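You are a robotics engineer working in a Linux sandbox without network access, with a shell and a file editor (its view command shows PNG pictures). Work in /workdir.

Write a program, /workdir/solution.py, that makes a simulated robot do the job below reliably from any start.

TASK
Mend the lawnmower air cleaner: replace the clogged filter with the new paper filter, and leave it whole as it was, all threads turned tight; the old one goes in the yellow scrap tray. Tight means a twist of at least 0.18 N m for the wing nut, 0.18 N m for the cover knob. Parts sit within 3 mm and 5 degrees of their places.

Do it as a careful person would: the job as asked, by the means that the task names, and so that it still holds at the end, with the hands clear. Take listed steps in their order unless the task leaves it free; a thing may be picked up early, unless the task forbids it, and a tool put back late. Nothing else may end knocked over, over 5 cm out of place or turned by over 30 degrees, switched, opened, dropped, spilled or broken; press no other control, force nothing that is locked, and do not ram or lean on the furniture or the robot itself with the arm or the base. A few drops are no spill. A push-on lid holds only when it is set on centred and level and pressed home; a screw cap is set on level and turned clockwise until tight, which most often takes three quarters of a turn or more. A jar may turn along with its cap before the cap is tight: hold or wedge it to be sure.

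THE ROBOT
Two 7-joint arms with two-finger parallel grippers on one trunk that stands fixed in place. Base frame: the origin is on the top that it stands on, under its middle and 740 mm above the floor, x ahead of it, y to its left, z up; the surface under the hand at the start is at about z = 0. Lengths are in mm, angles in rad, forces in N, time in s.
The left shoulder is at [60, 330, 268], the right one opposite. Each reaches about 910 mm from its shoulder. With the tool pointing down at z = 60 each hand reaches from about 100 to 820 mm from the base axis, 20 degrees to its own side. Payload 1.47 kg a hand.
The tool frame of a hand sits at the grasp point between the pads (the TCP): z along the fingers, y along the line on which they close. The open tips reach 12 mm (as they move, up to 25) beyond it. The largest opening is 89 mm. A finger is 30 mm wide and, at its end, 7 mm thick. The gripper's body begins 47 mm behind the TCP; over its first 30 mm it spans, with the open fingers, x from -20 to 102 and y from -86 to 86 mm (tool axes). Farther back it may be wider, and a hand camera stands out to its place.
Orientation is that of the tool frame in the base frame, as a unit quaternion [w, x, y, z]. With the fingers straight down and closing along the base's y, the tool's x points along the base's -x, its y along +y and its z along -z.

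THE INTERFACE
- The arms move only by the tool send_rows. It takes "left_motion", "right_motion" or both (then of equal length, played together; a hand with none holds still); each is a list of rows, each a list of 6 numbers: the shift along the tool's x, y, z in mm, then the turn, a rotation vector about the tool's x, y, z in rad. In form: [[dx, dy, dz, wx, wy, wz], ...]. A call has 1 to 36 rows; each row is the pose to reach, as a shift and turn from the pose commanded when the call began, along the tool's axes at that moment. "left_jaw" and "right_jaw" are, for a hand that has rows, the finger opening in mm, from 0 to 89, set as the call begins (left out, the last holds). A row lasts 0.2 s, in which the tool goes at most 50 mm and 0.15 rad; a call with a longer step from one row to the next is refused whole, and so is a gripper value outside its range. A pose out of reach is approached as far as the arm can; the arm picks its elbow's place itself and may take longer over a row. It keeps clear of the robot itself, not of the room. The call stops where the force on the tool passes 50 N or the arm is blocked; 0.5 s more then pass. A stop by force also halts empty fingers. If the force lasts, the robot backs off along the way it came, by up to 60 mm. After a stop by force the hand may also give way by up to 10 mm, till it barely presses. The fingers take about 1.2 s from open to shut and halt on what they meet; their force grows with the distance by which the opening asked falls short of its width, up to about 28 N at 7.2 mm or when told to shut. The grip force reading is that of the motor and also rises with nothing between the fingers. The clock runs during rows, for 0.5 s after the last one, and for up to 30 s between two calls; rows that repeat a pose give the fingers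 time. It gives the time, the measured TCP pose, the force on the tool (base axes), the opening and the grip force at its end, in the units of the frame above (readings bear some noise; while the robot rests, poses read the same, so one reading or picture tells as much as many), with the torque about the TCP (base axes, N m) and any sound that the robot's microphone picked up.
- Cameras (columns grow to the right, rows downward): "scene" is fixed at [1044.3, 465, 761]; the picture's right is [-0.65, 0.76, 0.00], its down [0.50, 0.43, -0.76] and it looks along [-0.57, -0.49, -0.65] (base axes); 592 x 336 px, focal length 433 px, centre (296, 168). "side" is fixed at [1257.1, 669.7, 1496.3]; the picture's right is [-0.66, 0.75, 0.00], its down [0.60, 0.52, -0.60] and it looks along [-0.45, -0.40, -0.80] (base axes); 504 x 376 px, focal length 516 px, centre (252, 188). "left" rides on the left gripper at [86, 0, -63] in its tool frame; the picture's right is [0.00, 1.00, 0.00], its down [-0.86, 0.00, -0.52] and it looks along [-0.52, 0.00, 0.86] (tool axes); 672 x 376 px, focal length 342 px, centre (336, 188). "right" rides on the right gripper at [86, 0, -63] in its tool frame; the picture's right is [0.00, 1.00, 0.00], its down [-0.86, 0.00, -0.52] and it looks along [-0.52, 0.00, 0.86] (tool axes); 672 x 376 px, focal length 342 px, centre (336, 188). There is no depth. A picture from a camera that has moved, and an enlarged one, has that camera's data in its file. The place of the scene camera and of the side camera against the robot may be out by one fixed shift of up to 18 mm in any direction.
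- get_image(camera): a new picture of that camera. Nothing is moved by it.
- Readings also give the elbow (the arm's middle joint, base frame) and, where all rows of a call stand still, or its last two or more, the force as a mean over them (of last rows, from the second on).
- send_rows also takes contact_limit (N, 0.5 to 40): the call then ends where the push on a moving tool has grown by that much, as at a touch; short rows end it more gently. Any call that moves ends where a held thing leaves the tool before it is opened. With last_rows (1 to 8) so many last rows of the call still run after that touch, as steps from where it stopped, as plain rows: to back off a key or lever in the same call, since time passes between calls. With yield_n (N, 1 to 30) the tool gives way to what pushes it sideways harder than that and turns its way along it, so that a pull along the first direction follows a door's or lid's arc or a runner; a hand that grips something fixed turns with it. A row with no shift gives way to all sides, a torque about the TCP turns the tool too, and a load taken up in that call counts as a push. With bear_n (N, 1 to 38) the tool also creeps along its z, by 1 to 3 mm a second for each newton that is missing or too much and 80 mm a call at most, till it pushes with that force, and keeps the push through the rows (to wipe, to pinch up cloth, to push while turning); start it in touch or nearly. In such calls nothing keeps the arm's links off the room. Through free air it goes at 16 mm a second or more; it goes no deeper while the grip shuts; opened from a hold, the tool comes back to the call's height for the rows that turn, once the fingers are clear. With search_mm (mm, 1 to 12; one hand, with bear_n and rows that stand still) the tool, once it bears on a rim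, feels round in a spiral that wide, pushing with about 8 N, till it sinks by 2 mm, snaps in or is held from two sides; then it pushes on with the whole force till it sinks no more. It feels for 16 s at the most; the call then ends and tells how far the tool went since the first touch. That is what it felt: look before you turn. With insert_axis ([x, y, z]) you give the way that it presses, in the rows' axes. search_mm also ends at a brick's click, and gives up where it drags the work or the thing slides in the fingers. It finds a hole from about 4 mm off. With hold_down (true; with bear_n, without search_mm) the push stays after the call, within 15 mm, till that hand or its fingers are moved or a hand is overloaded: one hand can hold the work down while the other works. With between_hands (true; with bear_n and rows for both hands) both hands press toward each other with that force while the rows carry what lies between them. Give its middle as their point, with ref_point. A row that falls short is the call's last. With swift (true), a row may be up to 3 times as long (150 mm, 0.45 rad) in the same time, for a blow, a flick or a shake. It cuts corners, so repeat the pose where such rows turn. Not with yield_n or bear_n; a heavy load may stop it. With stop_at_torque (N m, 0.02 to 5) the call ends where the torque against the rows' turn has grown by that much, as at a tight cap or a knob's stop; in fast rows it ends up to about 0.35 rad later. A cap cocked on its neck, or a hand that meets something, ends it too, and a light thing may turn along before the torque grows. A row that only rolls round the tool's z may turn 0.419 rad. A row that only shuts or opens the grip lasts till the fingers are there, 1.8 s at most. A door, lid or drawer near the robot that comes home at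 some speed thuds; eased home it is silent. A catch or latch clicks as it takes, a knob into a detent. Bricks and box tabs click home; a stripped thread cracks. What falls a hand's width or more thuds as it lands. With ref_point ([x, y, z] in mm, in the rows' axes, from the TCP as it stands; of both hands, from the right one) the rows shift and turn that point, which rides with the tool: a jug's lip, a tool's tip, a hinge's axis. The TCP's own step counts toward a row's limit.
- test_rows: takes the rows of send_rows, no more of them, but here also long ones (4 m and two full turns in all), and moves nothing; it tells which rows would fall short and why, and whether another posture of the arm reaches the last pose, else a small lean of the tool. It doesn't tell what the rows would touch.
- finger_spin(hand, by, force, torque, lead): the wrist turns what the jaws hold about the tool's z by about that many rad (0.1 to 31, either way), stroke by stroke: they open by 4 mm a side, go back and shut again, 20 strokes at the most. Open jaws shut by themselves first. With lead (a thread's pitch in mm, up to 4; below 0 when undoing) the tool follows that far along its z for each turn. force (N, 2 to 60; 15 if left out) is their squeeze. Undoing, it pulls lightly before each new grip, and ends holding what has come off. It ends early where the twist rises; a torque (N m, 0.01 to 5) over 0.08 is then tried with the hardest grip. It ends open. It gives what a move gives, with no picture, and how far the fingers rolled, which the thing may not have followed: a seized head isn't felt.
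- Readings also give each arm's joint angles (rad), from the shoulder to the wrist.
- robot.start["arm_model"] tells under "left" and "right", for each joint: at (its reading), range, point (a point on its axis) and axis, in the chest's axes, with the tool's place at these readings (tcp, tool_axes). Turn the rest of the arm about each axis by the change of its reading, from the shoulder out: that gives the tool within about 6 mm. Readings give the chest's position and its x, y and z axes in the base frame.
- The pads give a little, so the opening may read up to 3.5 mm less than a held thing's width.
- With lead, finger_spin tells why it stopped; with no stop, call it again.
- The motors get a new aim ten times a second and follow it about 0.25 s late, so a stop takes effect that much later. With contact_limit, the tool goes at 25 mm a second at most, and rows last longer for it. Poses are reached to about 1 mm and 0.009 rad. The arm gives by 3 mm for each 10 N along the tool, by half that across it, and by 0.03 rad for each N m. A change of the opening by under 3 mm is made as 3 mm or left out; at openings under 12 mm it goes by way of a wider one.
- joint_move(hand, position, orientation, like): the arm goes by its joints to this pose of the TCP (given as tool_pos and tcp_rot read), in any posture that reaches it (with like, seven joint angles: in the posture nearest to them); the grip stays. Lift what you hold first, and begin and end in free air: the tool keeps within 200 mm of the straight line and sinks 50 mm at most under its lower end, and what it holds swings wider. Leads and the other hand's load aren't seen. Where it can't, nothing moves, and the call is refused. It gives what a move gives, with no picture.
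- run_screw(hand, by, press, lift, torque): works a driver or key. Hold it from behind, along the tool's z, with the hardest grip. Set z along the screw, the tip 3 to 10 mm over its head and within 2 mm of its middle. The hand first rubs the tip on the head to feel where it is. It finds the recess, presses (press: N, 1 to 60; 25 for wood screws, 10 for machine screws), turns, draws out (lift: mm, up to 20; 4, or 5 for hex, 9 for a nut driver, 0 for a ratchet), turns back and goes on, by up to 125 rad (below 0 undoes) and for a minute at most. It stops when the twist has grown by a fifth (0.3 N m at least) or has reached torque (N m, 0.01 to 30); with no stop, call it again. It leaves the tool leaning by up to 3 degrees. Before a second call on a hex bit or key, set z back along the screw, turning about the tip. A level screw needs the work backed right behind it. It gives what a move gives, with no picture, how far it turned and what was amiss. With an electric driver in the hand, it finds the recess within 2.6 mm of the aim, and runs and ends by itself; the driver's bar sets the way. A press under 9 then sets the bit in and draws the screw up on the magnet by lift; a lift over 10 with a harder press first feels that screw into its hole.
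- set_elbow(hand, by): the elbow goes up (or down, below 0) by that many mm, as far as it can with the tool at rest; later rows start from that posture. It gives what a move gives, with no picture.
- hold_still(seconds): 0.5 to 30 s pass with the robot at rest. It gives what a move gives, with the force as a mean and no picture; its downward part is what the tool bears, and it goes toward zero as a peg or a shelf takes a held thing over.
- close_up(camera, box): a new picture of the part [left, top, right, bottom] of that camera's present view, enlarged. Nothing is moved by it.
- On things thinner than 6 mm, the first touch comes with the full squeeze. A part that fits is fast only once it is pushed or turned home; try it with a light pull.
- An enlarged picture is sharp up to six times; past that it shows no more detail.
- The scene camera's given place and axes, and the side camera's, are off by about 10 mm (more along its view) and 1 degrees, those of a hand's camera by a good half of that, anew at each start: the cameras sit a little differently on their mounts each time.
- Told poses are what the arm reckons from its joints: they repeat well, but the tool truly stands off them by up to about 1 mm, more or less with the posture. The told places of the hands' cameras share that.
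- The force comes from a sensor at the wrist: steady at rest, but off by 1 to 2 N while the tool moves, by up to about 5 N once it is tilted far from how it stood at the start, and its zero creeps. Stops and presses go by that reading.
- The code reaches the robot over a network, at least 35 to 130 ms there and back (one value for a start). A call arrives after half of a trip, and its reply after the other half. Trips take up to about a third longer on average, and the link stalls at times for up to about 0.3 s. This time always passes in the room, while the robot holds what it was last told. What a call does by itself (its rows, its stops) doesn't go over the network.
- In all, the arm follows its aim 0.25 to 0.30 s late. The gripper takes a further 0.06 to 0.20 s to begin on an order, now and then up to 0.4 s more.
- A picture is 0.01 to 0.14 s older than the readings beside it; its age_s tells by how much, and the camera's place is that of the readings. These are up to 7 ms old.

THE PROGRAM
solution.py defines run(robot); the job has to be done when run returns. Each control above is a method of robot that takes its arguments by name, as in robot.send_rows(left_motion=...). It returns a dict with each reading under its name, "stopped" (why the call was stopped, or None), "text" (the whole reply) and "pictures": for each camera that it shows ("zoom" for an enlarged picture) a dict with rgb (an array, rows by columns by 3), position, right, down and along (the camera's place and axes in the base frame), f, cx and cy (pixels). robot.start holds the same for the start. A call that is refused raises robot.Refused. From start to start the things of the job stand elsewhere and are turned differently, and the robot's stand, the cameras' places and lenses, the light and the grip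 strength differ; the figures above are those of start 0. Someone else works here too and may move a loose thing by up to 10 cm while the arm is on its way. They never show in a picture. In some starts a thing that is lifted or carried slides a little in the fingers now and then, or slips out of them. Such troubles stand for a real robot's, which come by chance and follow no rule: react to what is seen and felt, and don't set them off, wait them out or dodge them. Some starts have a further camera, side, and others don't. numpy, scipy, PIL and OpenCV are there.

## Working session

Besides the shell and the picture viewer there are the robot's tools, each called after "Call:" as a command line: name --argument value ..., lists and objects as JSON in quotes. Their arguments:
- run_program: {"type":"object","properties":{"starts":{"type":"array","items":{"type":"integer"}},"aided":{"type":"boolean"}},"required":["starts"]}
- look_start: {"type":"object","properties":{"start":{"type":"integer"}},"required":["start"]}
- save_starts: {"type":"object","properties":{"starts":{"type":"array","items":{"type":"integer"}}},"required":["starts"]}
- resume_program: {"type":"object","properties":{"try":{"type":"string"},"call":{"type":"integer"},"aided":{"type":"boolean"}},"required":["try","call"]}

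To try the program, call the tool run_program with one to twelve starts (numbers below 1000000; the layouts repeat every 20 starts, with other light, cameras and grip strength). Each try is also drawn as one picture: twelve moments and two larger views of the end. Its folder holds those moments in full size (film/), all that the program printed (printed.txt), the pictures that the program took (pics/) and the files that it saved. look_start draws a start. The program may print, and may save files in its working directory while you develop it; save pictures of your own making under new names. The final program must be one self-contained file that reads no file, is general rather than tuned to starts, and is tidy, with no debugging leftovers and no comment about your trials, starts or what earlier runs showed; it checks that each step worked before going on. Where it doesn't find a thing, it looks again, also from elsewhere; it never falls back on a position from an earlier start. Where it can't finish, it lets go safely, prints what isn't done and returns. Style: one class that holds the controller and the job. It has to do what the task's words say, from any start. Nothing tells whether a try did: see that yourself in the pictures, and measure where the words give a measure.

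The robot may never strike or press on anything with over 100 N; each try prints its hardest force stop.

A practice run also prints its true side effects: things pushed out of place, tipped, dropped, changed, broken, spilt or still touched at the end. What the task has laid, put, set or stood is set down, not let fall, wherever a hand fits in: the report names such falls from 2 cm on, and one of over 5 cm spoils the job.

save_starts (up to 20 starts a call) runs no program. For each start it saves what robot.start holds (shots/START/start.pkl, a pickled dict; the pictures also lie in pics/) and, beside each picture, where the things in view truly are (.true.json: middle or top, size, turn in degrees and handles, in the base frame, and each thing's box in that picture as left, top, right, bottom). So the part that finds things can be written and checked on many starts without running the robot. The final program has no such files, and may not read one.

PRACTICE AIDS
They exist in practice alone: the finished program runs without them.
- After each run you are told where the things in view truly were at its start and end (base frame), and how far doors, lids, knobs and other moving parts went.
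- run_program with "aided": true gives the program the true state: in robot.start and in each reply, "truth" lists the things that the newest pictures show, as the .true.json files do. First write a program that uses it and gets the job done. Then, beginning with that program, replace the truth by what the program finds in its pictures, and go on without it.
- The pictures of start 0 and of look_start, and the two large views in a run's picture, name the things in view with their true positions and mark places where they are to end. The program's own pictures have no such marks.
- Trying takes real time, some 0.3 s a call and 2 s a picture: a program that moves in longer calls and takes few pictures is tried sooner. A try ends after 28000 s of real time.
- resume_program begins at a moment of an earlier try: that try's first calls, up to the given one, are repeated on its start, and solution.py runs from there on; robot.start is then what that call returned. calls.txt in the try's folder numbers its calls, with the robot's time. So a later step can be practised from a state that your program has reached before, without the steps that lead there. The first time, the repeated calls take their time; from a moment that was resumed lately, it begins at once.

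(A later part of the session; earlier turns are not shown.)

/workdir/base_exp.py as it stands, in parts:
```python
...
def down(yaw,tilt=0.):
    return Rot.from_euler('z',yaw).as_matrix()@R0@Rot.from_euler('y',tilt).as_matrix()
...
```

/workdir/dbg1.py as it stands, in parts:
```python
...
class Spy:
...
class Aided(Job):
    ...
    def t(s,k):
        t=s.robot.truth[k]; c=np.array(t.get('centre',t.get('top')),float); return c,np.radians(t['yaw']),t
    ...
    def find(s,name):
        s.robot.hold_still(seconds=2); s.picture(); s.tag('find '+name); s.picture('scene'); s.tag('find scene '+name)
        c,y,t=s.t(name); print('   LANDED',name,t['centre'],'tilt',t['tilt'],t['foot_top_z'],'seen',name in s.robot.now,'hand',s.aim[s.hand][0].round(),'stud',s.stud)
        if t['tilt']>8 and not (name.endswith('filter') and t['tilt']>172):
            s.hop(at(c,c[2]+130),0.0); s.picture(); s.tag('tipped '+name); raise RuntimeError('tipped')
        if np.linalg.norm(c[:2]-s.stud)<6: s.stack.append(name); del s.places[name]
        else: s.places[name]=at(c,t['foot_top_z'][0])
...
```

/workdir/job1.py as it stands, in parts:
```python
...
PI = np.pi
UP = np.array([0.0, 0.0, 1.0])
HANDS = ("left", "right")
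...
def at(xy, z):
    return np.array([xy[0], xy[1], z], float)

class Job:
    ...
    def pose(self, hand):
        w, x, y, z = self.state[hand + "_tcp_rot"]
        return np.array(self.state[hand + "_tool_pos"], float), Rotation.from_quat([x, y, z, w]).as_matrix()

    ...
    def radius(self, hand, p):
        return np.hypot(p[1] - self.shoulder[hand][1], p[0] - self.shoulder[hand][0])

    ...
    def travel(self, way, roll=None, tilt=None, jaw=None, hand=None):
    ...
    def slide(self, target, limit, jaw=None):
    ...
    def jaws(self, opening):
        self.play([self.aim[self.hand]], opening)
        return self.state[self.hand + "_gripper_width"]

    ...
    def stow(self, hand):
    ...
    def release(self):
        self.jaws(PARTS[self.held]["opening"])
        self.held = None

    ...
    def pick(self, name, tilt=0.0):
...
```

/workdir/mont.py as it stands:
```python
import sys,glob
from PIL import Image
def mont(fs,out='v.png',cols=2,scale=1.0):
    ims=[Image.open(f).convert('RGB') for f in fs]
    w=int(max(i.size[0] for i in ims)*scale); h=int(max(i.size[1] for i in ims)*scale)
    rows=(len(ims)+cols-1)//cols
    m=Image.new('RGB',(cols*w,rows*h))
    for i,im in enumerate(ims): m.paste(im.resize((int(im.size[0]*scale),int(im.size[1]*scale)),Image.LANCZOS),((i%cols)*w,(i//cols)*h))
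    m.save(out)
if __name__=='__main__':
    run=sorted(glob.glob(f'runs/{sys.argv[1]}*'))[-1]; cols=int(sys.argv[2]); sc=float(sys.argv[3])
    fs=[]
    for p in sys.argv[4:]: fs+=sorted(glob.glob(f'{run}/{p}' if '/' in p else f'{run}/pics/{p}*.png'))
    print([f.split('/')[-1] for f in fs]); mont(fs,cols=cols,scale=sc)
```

```bash
cd /workdir && for s in 8 13 14; do echo "== $s"; grep -E "^(5[5-9]|6[0-3]) " runs/017_start$s/trace.txt | cut -c1-260; done; echo; grep -E "^(22[6-9]|23[0-3]|24[5-9]|25[0-3]) " runs/017_start9/trace.txt | cut -c1-200; python3 -c "
import mont,glob
fs=[sorted(glob.glob(f'runs/017_start{s}/film/*'))[-1] for s in (0,4,6,8,11,13)]; print(fs); print(sorted(glob.glob('runs/017_start0/film/*'))); mont.mont(fs,cols=3,scale=1)"
```

```text
== 8
55 156.6 send_rows take_off/view_carb/hop/travel [327.3   4.6 227.2] q7 -0.03 F [-0.3, 0.3, 0.0] Tz 0.0 w 48.5 g 0.1 None   
57 158.1 send_rows remove/acquire/take_off/travel [336.8  -6.3 208.3] q7 -0.019 F [-0.4, 0.6, 0.0] Tz 0.0 w 68.4 g 0.0 None   
58 160.7 send_rows remove/acquire/take_off/slide [337.2  -6.3 159.5] q7 -0.007 F [-0.4, 0.5, 0.3] Tz 0.0 w 68.0 g 0.0 None   
59 162.7 send_rows acquire/take_off/shut/jaws [337.3  -6.3 159.7] q7 -0.007 F [-0.5, 0.5, 0.6] Tz -0.01 w 48.1 g 26.9 None   
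60 167.9 send_rows acquire/take_off/draw_off/slide [337.   -5.8 271.9] q7 -0.028 F [-0.6, 0.7, -0.7] Tz 0.0 w 48.1 g 27.8 cover  in-hand [-1. -0. 47.] tilt 0 yaw -144.0  
61 173.2 send_rows remove/set_down/hop/travel [459.3 331.3 258.2] q7 1.803 F [-0.7, 0.6, -0.1] Tz 0.0 w 19.9 g 1.6 cover  in-hand [-64. 192. 210.] tilt 139 yaw -175.0 stopped in row 24 (left hand): the held thing left the tool; the commanded pose is now the me
62 174.0 send_rows recover/jaws [459.2 331.3 258.1] q7 1.801 F [-0.6, 0.5, 0.1] Tz 0.0 w 0.0 g 23.1 cover  in-hand [-123.  261.  219.] tilt 90 yaw -82.0  
63 175.2 send_rows recover/jaws [459.2 331.3 258.1] q7 1.801 F [-0.5, 0.1, -0.1] Tz 0.0 w 19.9 g 0.1 None   
== 13
55 151.2 send_rows remove/acquire/take_off/travel [187.2 -48.3 208.3] q7 -0.211 F [-0.2, 0.2, -0.3] Tz 0.01 w 68.0 g 0.1 None   
56 153.9 send_rows remove/acquire/take_off/slide [187.6 -48.1 159.9] q7 -0.173 F [-0.2, 0.2, -0.1] Tz 0.0 w 68.0 g 0.1 None   
57 155.9 send_rows acquire/take_off/shut/jaws [187.6 -47.8 159.6] q7 -0.173 F [0.3, 0.3, 0.1] Tz -0.01 w 48.0 g 27.5 None   
58 161.2 send_rows acquire/take_off/draw_off/slide [188.  -47.9 272. ] q7 -0.223 F [0.0, 0.4, -0.9] Tz 0.0 w 48.0 g 26.9 cover  in-hand [-0. -0. 47.] tilt 0 yaw -90.0  
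59 164.6 send_rows remove/set_down/hop/travel [290.5 100.8 270.6] q7 -2.063 F [0.1, 0.6, 0.1] Tz 0.0 w 16.0 g 1.2 cover  in-hand [211. -26. 220.] tilt 103 yaw 89.0 stopped in row 14 (left hand): the held thing left the tool; the commanded pose is now the measu
60 165.5 send_rows recover/jaws [290.4 100.5 270.4] q7 -2.061 F [-0.2, 0.3, 0.0] Tz 0.0 w 0.0 g 21.7 cover  in-hand [217.  20. 233.] tilt 90 yaw 106.0  
61 167.0 send_rows recover/jaws [290.4 100.6 270.4] q7 -2.061 F [-0.2, 0.2, -0.1] Tz 0.0 w 20.0 g 0.0 None   
62 167.8 send_rows recover/travel [290.4 100.6 270.4] q7 -2.061 F [-0.1, 0.2, -0.1] Tz 0.0 w 20.0 g 0.0 None   
63 169.7 send_rows recover/jaws [290.4 100.5 270.3] q7 -2.061 F [0.0, 0.4, 0.1] Tz 0.01 w 88.8 g 0.0 None   
== 14
55 145.9 send_rows remove/acquire/take_off/travel [198.3  14.8 208.6] q7 -0.347 F [0.1, 0.0, 0.2] Tz 0.01 w 68.0 g 0.1 None   
56 148.5 send_rows remove/acquire/take_off/slide [198.3  15.  160. ] q7 -0.333 F [0.1, 0.1, -0.1] Tz 0.01 w 68.0 g 0.0 None   
57 150.4 send_rows acquire/take_off/shut/jaws [198.2  15.1 160. ] q7 -0.328 F [0.5, 0.2, 0.1] Tz 0.02 w 47.2 g 27.4 None   
58 155.6 send_rows acquire/take_off/draw_off/slide [198.5  14.7 272.6] q7 -0.332 F [0.2, 0.1, -0.7] Tz 0.01 w 47.2 g 27.5 cover  in-hand [ 0. -1. 48.] tilt 0 yaw -101.0  
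59 162.9 send_rows remove/set_down/hop/travel [369.7 369.7 114.3] q7 0.817 F [0.2, -0.1, -0.6] Tz 0.01 w 47.2 g 27.7 cover  in-hand [ 0.  0. 53.] tilt 0 yaw 31.0  
61 164.7 send_rows remove/set_down/slide [370.2 369.8  94.2] q7 0.831 F [0.1, -0.2, 0.6] Tz 0.01 w 47.2 g 27.5 cover  in-hand [ 0.  1. 53.] tilt 0 yaw 31.0 stopped in row 6 (left hand): the force on the tool changed by as much as was asked; the commanded pose 
62 165.9 send_rows remove/set_down/release/jaws [370.2 369.8  94.1] q7 0.831 F [0.4, -0.2, 0.0] Tz 0.01 w 67.6 g 0.0 cover  in-hand [ 0.  1. 53.] tilt 0 yaw 31.0  
63 167.1 send_rows remove/set_down/travel [369.3 370.1 162. ] q7 0.806 F [0.1, -0.1, -0.2] Tz 0.0 w 67.6 g 0.0 None   

226 515.6 send_rows acquire/pick/shut/jaws [ 238.5 -241.2   26.5] q7 -0.323 F [0.0, -0.2, 0.1] Tz 0.02 w 32.8 g 28.2 None   
227 516.8 send_rows fit/acquire/pick/travel [ 238.8 -240.5   56.3] q7 -0.339 F [0.0, -0.2, -0.3] Tz 0.02 w 32.8 g 27.7 knob  in-hand [-1.  0. 17.] tilt 0 yaw 89.0  
228 523.8 send_rows mount/view_carb/hop/travel [194.7 -26.7 218.8] q7 2.051 F [-0.2, -0.3, -0.1] Tz 0.02 w 32.8 g 28.2 knob  in-hand [-1.  0. 17.] tilt 0 yaw -108.0  
230 525.5 send_rows fit/mount/travel [247.7 -37.7 202.5] q7 2.119 F [-0.1, -0.2, -0.2] Tz 0.02 w 32.8 g 28.0 knob  in-hand [-1. -0. 17.] tilt 0 yaw -101.0  
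232 526.9 send_rows fit/mount/slide [248.1 -37.3 194.4] q7 2.121 F [0.2, -0.4, 0.2] Tz 0.02 w 32.8 g 28.4 knob  in-hand [-1. -1. 16.] tilt 0 yaw -101.0 stopped in row 4 (left hand): the force on the t
233 527.7 send_rows recover/jaws [248.  -37.3 194.4] q7 2.121 F [0.4, -0.4, 0.1] Tz 0.02 w 32.8 g 27.7 knob  in-hand [-1. -1. 16.] tilt 0 yaw -101.0  
245 547.1 send_rows fit/acquire/pick/travel [ 240.1 -239.3   57.2] q7 -0.311 F [-0.2, -0.4, -0.3] Tz 0.03 w 32.8 g 27.6 knob  in-hand [ 1. -0. 17.] tilt 0 yaw 89.0  
246 554.2 send_rows mount/view_carb/hop/travel [193.9 -26.7 218.9] q7 2.047 F [-0.1, -0.3, -0.1] Tz 0.03 w 32.8 g 27.6 knob  in-hand [ 1. -0. 17.] tilt 0 yaw -108.0  
248 555.8 send_rows fit/mount/travel [248.2 -37.9 201.7] q7 2.103 F [0.0, -0.3, 0.1] Tz 0.03 w 32.8 g 27.5 knob  in-hand [-0. -0. 17.] tilt 0 yaw -102.0  
250 557.6 send_rows fit/mount/slide [248.3 -37.  184.8] q7 2.121 F [2.1, 1.2, 0.7] Tz 0.03 w 32.8 g 27.9 knob  in-hand [-0. -0. 17.] tilt 0 yaw -102.0 stopped in row 6 (left hand): the force on the to
251 561.2 send_rows fit/mount/screw [248.6 -37.  184.3] q7 -2.234 F [3.2, -0.2, 1.6] Tz 0.06 w 32.8 g 27.9 knob  in-hand [ 1. -0. 16.] tilt 0 yaw 6.0  
252 562.2 send_rows fit/mount/screw/slide [248.6 -37.  184.3] q7 -2.234 F [2.1, 1.2, 0.7] Tz 0.02 w 32.8 g 27.9 knob  in-hand [ 1. -0. 16.] tilt 0 yaw 6.0 stopped in row 1 (left hand): the force on th
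253 566.2 send_rows fit/mount/screw [247.2 -37.4 185.9] q7 2.114 F [-0.2, -0.3, 0.0] Tz 0.03 w 48.0 g 0.0 knob  in-hand [ 1.  1. 18.] tilt 0 yaw 6.0  
['runs/017_start0/film/11_495s.png', 'runs/017_start4/film/11_304s.png', 'runs/017_start6/film/11_374s.png', 'runs/017_start8/film/11_187s.png', 'runs/017_start11/film/11_472s.png', 'runs/017_start13/film/11_180s.png']
['runs/017_start0/film/00_0s.png', 'runs/017_start0/film/01_29s.png', 'runs/017_start0/film/02_55s.png', 'runs/017_start0/film/03_82s.png', 'runs/017_start0/film/04_112s.png', 'runs/017_start0/film/05_144s.png', 'runs/017_start0/film/06_182s.png', 'runs/017_start0/film/07_227s.png', 'runs/017_start0/film/08_286s.png', 'runs/017_start0/film/09_357s.png', 'runs/017_start0/film/10_442s.png', 'runs/017_start0/film/11_495s.png']
```

View /workdir/v.png

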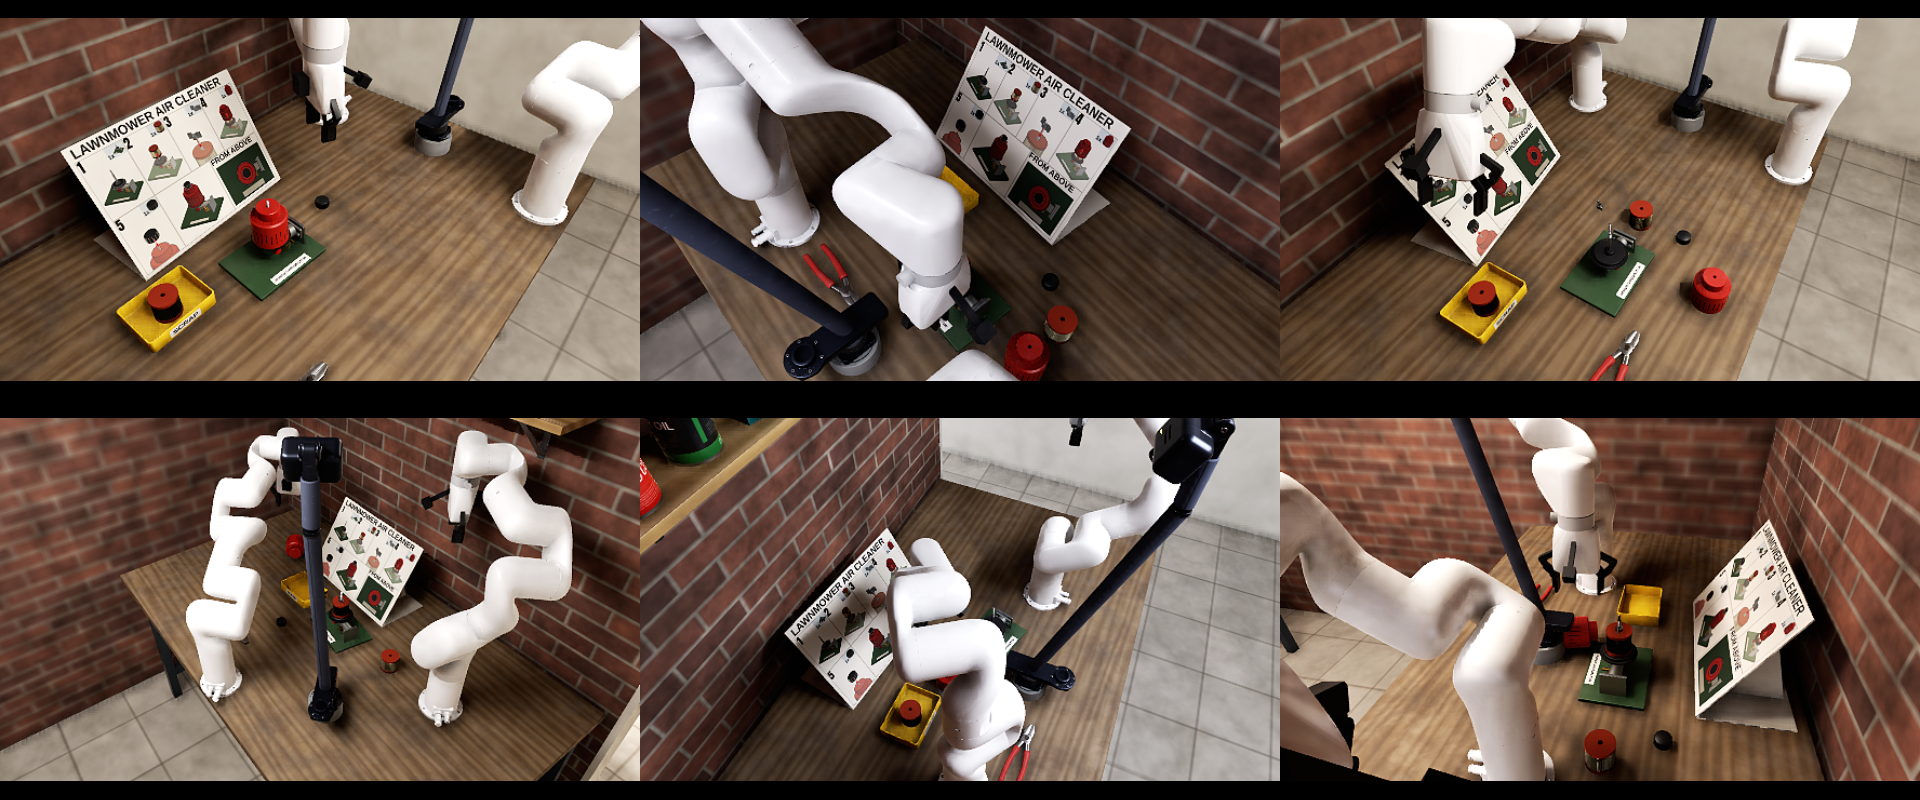

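```bash
cd /workdir
cat > x1.py <<'EOF'
class X(Aided):
    def run(s):
        s.stud=s.t('carb')[0][:2]; s.tray=at(s.t('tray')[0],0); s.leaflet=np.array([2000.,0,-PI/2]); s.pl=[]
        name='new filter'; s.places[name]=at(s.t(name)[0],0); home=s.places[name].copy()
        s.hand=s.main='right' if s.radius('right',home)>200 and s.t('tray')[0][0]<800 else 'left'
        s.stow(HANDS[s.hand=='left']) if s.hand=='left' and home[1]<0 else None
        t_end=None
        for k in range(6):
            s.pick(name); t0=s.state['time']; print('picked',t0); dist=0
            p,R=s.aim[s.hand]; t_end=t_end or t0+90
            try:
                while s.state['time']<t_end:
                    for d in ((0,0,70),(30,0,70),(-30,0,70),(0,0,70),(0,0,10)):
                        q=s.aim[s.hand][0]; dist+=np.linalg.norm(p+d-q); s.travel([p+d])
                s.travel([p]); s.slide(p-40*UP,3); s.release(); s.travel([p+60*UP]); return
            except Trouble as e:
                print(e,'after',s.state['time']-t0,dist); s.held=None; s.travel([p+100*UP],jaw=89); s.find(name)
def run(robot):
    spy=Spy(robot); job=X(spy); spy.job=job
    try: job.run(); print('DONE')
    except Exception as e: print('FAIL',spy.n,repr(e)[:200])
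EOF
cat job1.py dbg1.py x1.py > solution.py
```

```text
(no output)
```

Call:
run_program --starts '[8,13,14,21,23,24,27,29,30,37,38,41]' --aided true

```text
start 8: the program ran to its end; ended at 4 s after 1 calls; force stops 0; side effects: none; picture: runs/018_start8/film.png
truly, at the start (base frame, mm): mower carburettor middle [337.0, -6.0, 84.0], turned -144.0 degrees; paper filter middle [189.0, -177.0, 26.0], turned -164.0 degrees; air filter cover middle [337.0, -6.0, 113.0], turned -144.0 degrees; cover knob middle [337.0, -6.0, 163.0], turned -144.0 degrees; yellow scrap tray top [515.0, 150.0, 4.0], turned -135.0 degrees; leaflet middle [586.0, -74.0, 133.0], turned -138.0 degrees; yellow scrap tray middle [515.0, 150.0, 18.0], turned -135.0 degrees
truly, at the end (base frame, mm): mower carburettor middle [337.0, -6.0, 84.0], turned -144.0 degrees; paper filter middle [189.0, -177.0, 26.0], turned -164.0 degrees; air filter cover middle [337.0, -6.0, 113.0], turned -144.0 degrees; cover knob middle [337.0, -6.0, 163.0], turned -144.0 degrees; yellow scrap tray top [515.0, 150.0, 4.0], turned -135.0 degrees; yellow scrap tray middle [515.0, 150.0, 18.0], turned -135.0 degrees; leaflet middle [586.0, -74.0, 133.0], turned -138.0 degrees
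FAIL 1 Trouble('stopped in row 16 (right hand): the arm was blocked (hand on something outside); the commanded pose is now the measured one')

start 13: the program ran to its end; ended at 30 s after 14 calls; force stops 0; side effects: none; picture: runs/018_start13/film.png
truly, at the start (base frame, mm): mower carburettor middle [188.0, -48.0, 84.0], turned -90.0 degrees; paper filter middle [191.0, -267.0, 26.0], turned 30.0 degrees; air filter cover middle [188.0, -48.0, 113.0], turned -90.0 degrees; cover knob middle [188.0, -48.0, 163.0], turned -90.0 degrees; yellow scrap tray top [208.0, 220.0, 4.0], turned -90.0 degrees; leaflet middle [453.0, 74.0, 133.0], turned -89.0 degrees; yellow scrap tray middle [208.0, 220.0, 18.0], turned -90.0 degrees
truly, at the end (base frame, mm): mower carburettor middle [188.0, -48.0, 84.0], turned -90.0 degrees; paper filter middle [229.0, -361.0, 28.0], turned 25.0 degrees; air filter cover middle [188.0, -48.0, 113.0], turned -90.0 degrees; cover knob middle [188.0, -48.0, 163.0], turned -90.0 degrees; yellow scrap tray top [208.0, 220.0, 4.0], turned -90.0 degrees
picked 18.5
out of reach after 4.399999999999999 160.00061233284862
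   LANDED new filter [229.0, -361.0, 28.0] tilt 90 [-3.0, 59.0] seen True hand [ 191. -267.  183.] stud [188. -48.]
FAIL 14 Trouble('out of reach')

start 14: the program ran to its end; ended at 25 s after 14 calls; force stops 0; side effects: none; picture: runs/018_start14/film.png
truly, at the start (base frame, mm): mower carburettor middle [198.0, 15.0, 84.0], turned -101.0 degrees; paper filter middle [169.0, -169.0, 26.0], turned -51.0 degrees; air filter cover middle [198.0, 15.0, 113.0], turned -101.0 degrees; cover knob middle [198.0, 15.0, 163.0], turned -101.0 degrees; yellow scrap tray top [258.0, 220.0, 4.0], turned -90.0 degrees; yellow scrap tray middle [258.0, 220.0, 18.0], turned -90.0 degrees; leaflet middle [504.0, 34.0, 133.0], turned -89.0 degrees
truly, at the end (base frame, mm): mower carburettor middle [198.0, 15.0, 84.0], turned -101.0 degrees; paper filter middle [76.0, -155.0, 26.0], turned -47.0 degrees; air filter cover middle [198.0, 15.0, 113.0], turned -101.0 degrees; cover knob middle [198.0, 15.0, 163.0], turned -101.0 degrees; yellow scrap tray top [258.0, 220.0, 4.0], turned -90.0 degrees; leaflet middle [504.0, 34.0, 133.0], turned -89.0 degrees; yellow scrap tray middle [258.0, 220.0, 18.0], turned -90.0 degrees
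picked 15.6
out of reach after 4.200000000000001 160.20028215577497
   LANDED new filter [76.0, -155.0, 26.0] tilt 0 [0.0, 52.0] seen True hand [ 169. -169.  183.] stud [198.  15.]
FAIL 14 Trouble('out of reach')

start 21: the program ran to its end; ended at 113 s after 77 calls; force stops 0; side effects: none; picture: runs/018_start21/film.png
truly, at the start (base frame, mm): mower carburettor middle [357.0, 60.0, 84.0], turned -88.0 degrees; paper filter middle [386.0, -177.0, 26.0], turned -145.0 degrees; air filter cover middle [357.0, 60.0, 113.0], turned -88.0 degrees; cover knob middle [357.0, 60.0, 163.0], turned -88.0 degrees; yellow scrap tray top [458.0, 270.0, 4.0], turned -90.0 degrees; yellow scrap tray middle [458.0, 270.0, 18.0], turned -90.0 degrees
truly, at the end (base frame, mm): mower carburettor middle [357.0, 60.0, 84.0], turned -88.0 degrees; paper filter middle [356.0, -91.0, 26.0], turned -149.0 degrees; air filter cover middle [357.0, 60.0, 113.0], turned -88.0 degrees; cover knob middle [357.0, 60.0, 163.0], turned -88.0 degrees; yellow scrap tray top [458.0, 270.0, 4.0], turned -90.0 degrees; yellow scrap tray middle [458.0, 270.0, 18.0], turned -90.0 degrees; leaflet middle [698.0, 137.0, 133.0], turned -87.0 degrees; pliers middle [148.0, 250.0, 8.0], turned -92.0 degrees
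picked 15.5
   SLID new filter [-0.  1. 27.  0.] [-83. -17. 127.   0.] w 28.7 call 29 47.4 travel
the new filter slipped out after 31.9 1120.9936479681105
   LANDED new filter [356.0, -92.0, 26.0] tilt 0 [0.0, 52.0] seen True hand [ 386. -177.  183.] stud [357.  60.]
picked 58.8
DONE

start 23: the program ran to its end; ended at 114 s after 74 calls; force stops 0; side effects: none; picture: runs/018_start23/film.png
truly, at the start (base frame, mm): mower carburettor middle [427.0, 38.0, 84.0], turned -110.0 degrees; paper filter middle [487.0, -269.0, 26.0], turned -158.0 degrees; air filter cover middle [427.0, 38.0, 113.0], turned -110.0 degrees; cover knob middle [427.0, 38.0, 163.0], turned -110.0 degrees; yellow scrap tray top [458.0, 270.0, 4.0], turned -90.0 degrees; yellow scrap tray middle [458.0, 270.0, 18.0], turned -90.0 degrees; pliers middle [148.0, 250.0, 8.0], turned -92.0 degrees
truly, at the end (base frame, mm): mower carburettor middle [427.0, 38.0, 84.0], turned -110.0 degrees; paper filter middle [487.0, -269.0, 26.0], turned -158.0 degrees; air filter cover middle [427.0, 38.0, 113.0], turned -110.0 degrees; cover knob middle [427.0, 38.0, 163.0], turned -110.0 degrees; yellow scrap tray top [458.0, 270.0, 4.0], turned -90.0 degrees; yellow scrap tray middle [458.0, 270.0, 18.0], turned -90.0 degrees; pliers middle [148.0, 250.0, 8.0], turned -92.0 degrees
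picked 10.0
DONE

start 24: the program ran to its end; ended at 113 s after 82 calls; force stops 0; side effects: none; picture: runs/018_start24/film.png
truly, at the start (base frame, mm): mower carburettor middle [213.0, -43.0, 84.0], turned -92.0 degrees; paper filter middle [316.0, -229.0, 26.0], turned -40.0 degrees; air filter cover middle [213.0, -43.0, 113.0], turned -92.0 degrees; cover knob middle [213.0, -43.0, 163.0], turned -92.0 degrees; yellow scrap tray top [358.0, 170.0, 4.0], turned -90.0 degrees; leaflet middle [560.0, 113.0, 133.0], turned -93.0 degrees; yellow scrap tray middle [358.0, 170.0, 18.0], turned -90.0 degrees
truly, at the end (base frame, mm): mower carburettor middle [213.0, -43.0, 84.0], turned -92.0 degrees; paper filter middle [393.0, -163.0, 26.0], turned -24.0 degrees; air filter cover middle [213.0, -43.0, 113.0], turned -92.0 degrees; cover knob middle [213.0, -43.0, 163.0], turned -92.0 degrees; yellow scrap tray top [358.0, 170.0, 4.0], turned -90.0 degrees; leaflet middle [560.0, 113.0, 133.0], turned -93.0 degrees; yellow scrap tray middle [358.0, 170.0, 18.0], turned -90.0 degrees
   MOVED new filter [ 316. -229.   26.] -> [ 358. -187.   26.] 0 call 2 pick/hop/travel
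   MOVED new filter [ 359. -187.   26.] -> [ 373. -173.   26.] 0 call 4 pick/hop/travel
picked 16.5
   SLID new filter [ 0. -0. 27.  0.] [  9. -20. 127.   0.] w 43.3 call 59 83.3 travel
the new filter slipped out after 66.8 2353.8578604816403
   LANDED new filter [393.0, -163.0, 26.0] tilt 0 [0.0, 52.0] seen True hand [ 373. -173.  183.] stud [213. -43.]
picked 94.1
DONE

start 27: the program ran to its end; ended at 114 s after 77 calls; force stops 0; side effects: none; picture: runs/018_start27/film.png
truly, at the start (base frame, mm): mower carburettor middle [332.0, -43.0, 84.0], turned -97.0 degrees; paper filter middle [400.0, -203.0, 26.0], turned -2.0 degrees; air filter cover middle [332.0, -43.0, 113.0], turned -97.0 degrees; cover knob middle [332.0, -43.0, 163.0], turned -97.0 degrees; yellow scrap tray top [458.0, 270.0, 4.0], turned -90.0 degrees
truly, at the end (base frame, mm): mower carburettor middle [332.0, -43.0, 84.0], turned -97.0 degrees; paper filter middle [431.0, -249.0, 26.0], turned 0.0 degrees; air filter cover middle [332.0, -43.0, 113.0], turned -97.0 degrees; cover knob middle [332.0, -43.0, 163.0], turned -97.0 degrees; yellow scrap tray top [458.0, 270.0, 4.0], turned -90.0 degrees; leaflet middle [634.0, 69.0, 133.0], turned -91.0 degrees
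   MOVED new filter [ 400. -203.   26.] -> [ 430. -248.   26.] 0 call 2 pick/hop/travel
picked 16.5
DONE

start 29: the program ran to its end; ended at 112 s after 75 calls; force stops 0; side effects: none; picture: runs/018_start29/film.png
truly, at the start (base frame, mm): mower carburettor middle [248.0, -37.0, 84.0], turned -100.0 degrees; paper filter middle [359.0, -242.0, 26.0], turned 120.0 degrees; air filter cover middle [248.0, -37.0, 113.0], turned -100.0 degrees; cover knob middle [248.0, -37.0, 163.0], turned -100.0 degrees; yellow scrap tray top [358.0, 170.0, 4.0], turned -90.0 degrees; leaflet middle [555.0, -86.0, 133.0], turned -92.0 degrees; yellow scrap tray middle [358.0, 170.0, 18.0], turned -90.0 degrees
truly, at the end (base frame, mm): mower carburettor middle [248.0, -37.0, 84.0], turned -100.0 degrees; paper filter middle [358.0, -242.0, 26.0], turned 120.0 degrees; air filter cover middle [248.0, -37.0, 113.0], turned -100.0 degrees; cover knob middle [248.0, -37.0, 163.0], turned -100.0 degrees; yellow scrap tray top [358.0, 170.0, 4.0], turned -90.0 degrees; leaflet middle [555.0, -86.0, 133.0], turned -92.0 degrees; yellow scrap tray middle [358.0, 170.0, 18.0], turned -90.0 degrees
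picked 14.6
DONE

start 30: the program ran to its end; ended at 107 s after 74 calls; force stops 0; side effects: none; picture: runs/018_start30/film.png
truly, at the start (base frame, mm): mower carburettor middle [182.0, -15.0, 84.0], turned -77.0 degrees; paper filter middle [349.0, -254.0, 26.0], turned -169.0 degrees; air filter cover middle [182.0, -15.0, 113.0], turned -77.0 degrees; cover knob middle [182.0, -15.0, 163.0], turned -77.0 degrees; yellow scrap tray top [358.0, 170.0, 4.0], turned -90.0 degrees; leaflet middle [563.0, 83.0, 133.0], turned -87.0 degrees; yellow scrap tray middle [358.0, 170.0, 18.0], turned -90.0 degrees
truly, at the end (base frame, mm): mower carburettor middle [182.0, -15.0, 84.0], turned -77.0 degrees; paper filter middle [349.0, -253.0, 26.0], turned -170.0 degrees; air filter cover middle [182.0, -15.0, 113.0], turned -77.0 degrees; cover knob middle [182.0, -15.0, 163.0], turned -77.0 degrees; yellow scrap tray top [358.0, 170.0, 4.0], turned -90.0 degrees; leaflet middle [563.0, 83.0, 133.0], turned -87.0 degrees; yellow scrap tray middle [358.0, 170.0, 18.0], turned -90.0 degrees
picked 9.4
DONE

start 37: the program ran to its end; ended at 117 s after 77 calls; force stops 0; side effects: none; picture: runs/018_start37/film.png
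truly, at the start (base frame, mm): mower carburettor middle [240.0, -51.0, 84.0], turned -101.0 degrees; paper filter middle [388.0, -162.0, 26.0], turned -119.0 degrees; air filter cover middle [240.0, -51.0, 113.0], turned -101.0 degrees; cover knob middle [240.0, -51.0, 163.0], turned -101.0 degrees; yellow scrap tray top [358.0, 170.0, 4.0], turned -90.0 degrees; leaflet middle [595.0, -64.0, 133.0], turned -93.0 degrees; yellow scrap tray middle [358.0, 170.0, 18.0], turned -90.0 degrees
truly, at the end (base frame, mm): mower carburettor middle [240.0, -51.0, 84.0], turned -101.0 degrees; paper filter middle [365.0, -97.0, 26.0], turned -119.0 degrees; air filter cover middle [240.0, -51.0, 113.0], turned -101.0 degrees; cover knob middle [240.0, -51.0, 163.0], turned -101.0 degrees; yellow scrap tray top [358.0, 170.0, 4.0], turned -90.0 degrees; leaflet middle [595.0, -64.0, 133.0], turned -93.0 degrees; yellow scrap tray middle [358.0, 170.0, 18.0], turned -90.0 degrees; pliers middle [48.0, 150.0, 8.0], turned -92.0 degrees
   MOVED new filter [ 373. -118.   26.] -> [365. -97.  26.] 0 call 2 pick/hop/travel
picked 17.1
DONE

start 38: the program ran to its end; ended at 112 s after 75 calls; force stops 0; side effects: none; picture: runs/018_start38/film.png
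truly, at the start (base frame, mm): mower carburettor middle [218.0, -23.0, 84.0], turned -90.0 degrees; paper filter middle [267.0, -190.0, 26.0], turned 154.0 degrees; air filter cover middle [218.0, -23.0, 113.0], turned -90.0 degrees; cover knob middle [218.0, -23.0, 163.0], turned -90.0 degrees; yellow scrap tray top [358.0, 170.0, 4.0], turned -90.0 degrees; leaflet middle [554.0, 15.0, 133.0], turned -83.0 degrees; yellow scrap tray middle [358.0, 170.0, 18.0], turned -90.0 degrees
truly, at the end (base frame, mm): mower carburettor middle [218.0, -23.0, 84.0], turned -90.0 degrees; paper filter middle [267.0, -190.0, 26.0], turned 155.0 degrees; air filter cover middle [218.0, -23.0, 113.0], turned -90.0 degrees; cover knob middle [218.0, -23.0, 163.0], turned -90.0 degrees; yellow scrap tray top [358.0, 170.0, 4.0], turned -90.0 degrees; leaflet middle [554.0, 15.0, 133.0], turned -83.0 degrees; yellow scrap tray middle [358.0, 170.0, 18.0], turned -90.0 degrees; pliers middle [48.0, 150.0, 8.0], turned -92.0 degrees
picked 15.4
DONE

start 41: the program ran to its end; ended at 112 s after 75 calls; force stops 0; side effects: none; picture: runs/018_start41/film.png
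truly, at the start (base frame, mm): mower carburettor middle [357.0, 60.0, 84.0], turned -88.0 degrees; paper filter middle [386.0, -177.0, 26.0], turned -145.0 degrees; air filter cover middle [357.0, 60.0, 113.0], turned -88.0 degrees; cover knob middle [357.0, 60.0, 163.0], turned -88.0 degrees; yellow scrap tray top [458.0, 270.0, 4.0], turned -90.0 degrees; yellow scrap tray middle [458.0, 270.0, 18.0], turned -90.0 degrees; pliers middle [148.0, 250.0, 8.0], turned -92.0 degrees
truly, at the end (base frame, mm): mower carburettor middle [357.0, 60.0, 84.0], turned -88.0 degrees; paper filter middle [386.0, -177.0, 26.0], turned -146.0 degrees; air filter cover middle [357.0, 60.0, 113.0], turned -88.0 degrees; cover knob middle [357.0, 60.0, 163.0], turned -88.0 degrees; yellow scrap tray top [458.0, 270.0, 4.0], turned -90.0 degrees; yellow scrap tray middle [458.0, 270.0, 18.0], turned -90.0 degrees; pliers middle [148.0, 250.0, 8.0], turned -92.0 degrees; leaflet middle [698.0, 137.0, 133.0], turned -87.0 degrees
picked 15.3
DONE
```

```bash
cd /workdir && grep -E "^(2[6-9]|3[0-1]) " runs/018_start21/trace.txt | cut -c1-330; grep -E "^(5[7-9]|60) " runs/018_start24/trace.txt | cut -c1-330
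python3 - <<'EOF'
s=open('/workdir/x1.py').read()
s=s.replace("            p,R=s.aim[s.hand];","            p,R=s.aim[s.hand];").replace("class X(Aided):","""class X(Aided):
    def shut(s,name,foot):
        w=s.jaws(53); print('light',w,s.state[s.hand+'_finger_force'])
        p,R=s.pose(s.hand); s.offset=R.T@(foot-p)*(1,0,1); s.held=name; s.grip_tilt=0""")
open('/workdir/x2.py','w').write(s)
EOF
cat job1.py dbg1.py x2.py > solution.py
```

```text
26 43.4 send_rows travel [ 385.9 -177.4   93.4] q7 1.773 F [-0.2, 0.1, -0.2] Tz 0.0 w 55.4 g 27.4 new filter  in-hand [-0.  1. 27.] tilt 0 yaw -146.0  
27 44.8 send_rows travel [ 385.4 -177.   153. ] q7 1.763 F [-0.2, 0.0, -0.4] Tz 0.0 w 55.4 g 26.7 new filter  in-hand [ 0.  0. 27.] tilt 0 yaw -146.0  
28 45.9 send_rows travel [ 416.6 -177.   153.5] q7 1.775 F [-0.1, -0.1, -0.5] Tz 0.0 w 55.4 g 27.2 new filter  in-hand [-0.  1. 27.] tilt 0 yaw -148.0  
29 47.4 send_rows travel [ 358.9 -176.6  152.7] q7 1.745 F [-0.2, 0.0, 0.1] Tz 0.0 w 28.7 g 1.6 new filter  in-hand [-83. -17. 127.] tilt 0 yaw -149.0 stopped in row 5 (right hand): the held thing left the tool; the commanded pose is now the measured one ['heard: thud']
30 48.7 send_rows travel [ 385.8 -178.   182.7] q7 1.754 F [-0.5, -0.2, 0.0] Tz -0.01 w 88.8 g 0.1 None   
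31 51.2 hold_still find [ 385.7 -177.9  182.7] q7 1.754 F [-0.1, 0.2, 0.2] Tz 0.0 w 88.8 g 0.1 None   
57 80.4 send_rows travel [ 403.4 -173.2  152.6] q7 1.141 F [-0.2, -0.1, -0.7] Tz 0.0 w 56.0 g 27.6 new filter  in-hand [-0.  0. 27.] tilt 0 yaw -41.0  
58 82.0 send_rows travel [ 343.  -173.1  153. ] q7 1.079 F [0.2, 0.1, -0.5] Tz 0.0 w 56.0 g 27.2 new filter  in-hand [ 0. -0. 27.] tilt 0 yaw -37.0  
59 83.3 send_rows travel [ 373.4 -173.4  153.1] q7 1.107 F [-0.2, -0.1, -0.4] Tz 0.01 w 43.3 g 0.2 new filter  in-hand [  9. -20. 127.] tilt 0 yaw -23.0 stopped in row 3 (right hand): the held thing left the tool; the commanded pose is now the measured one ['heard: thud']
60 84.6 send_rows travel [ 373.  -173.4  182.8] q7 1.103 F [0.2, 0.4, 0.0] Tz 0.0 w 88.3 g 0.0 None   
```

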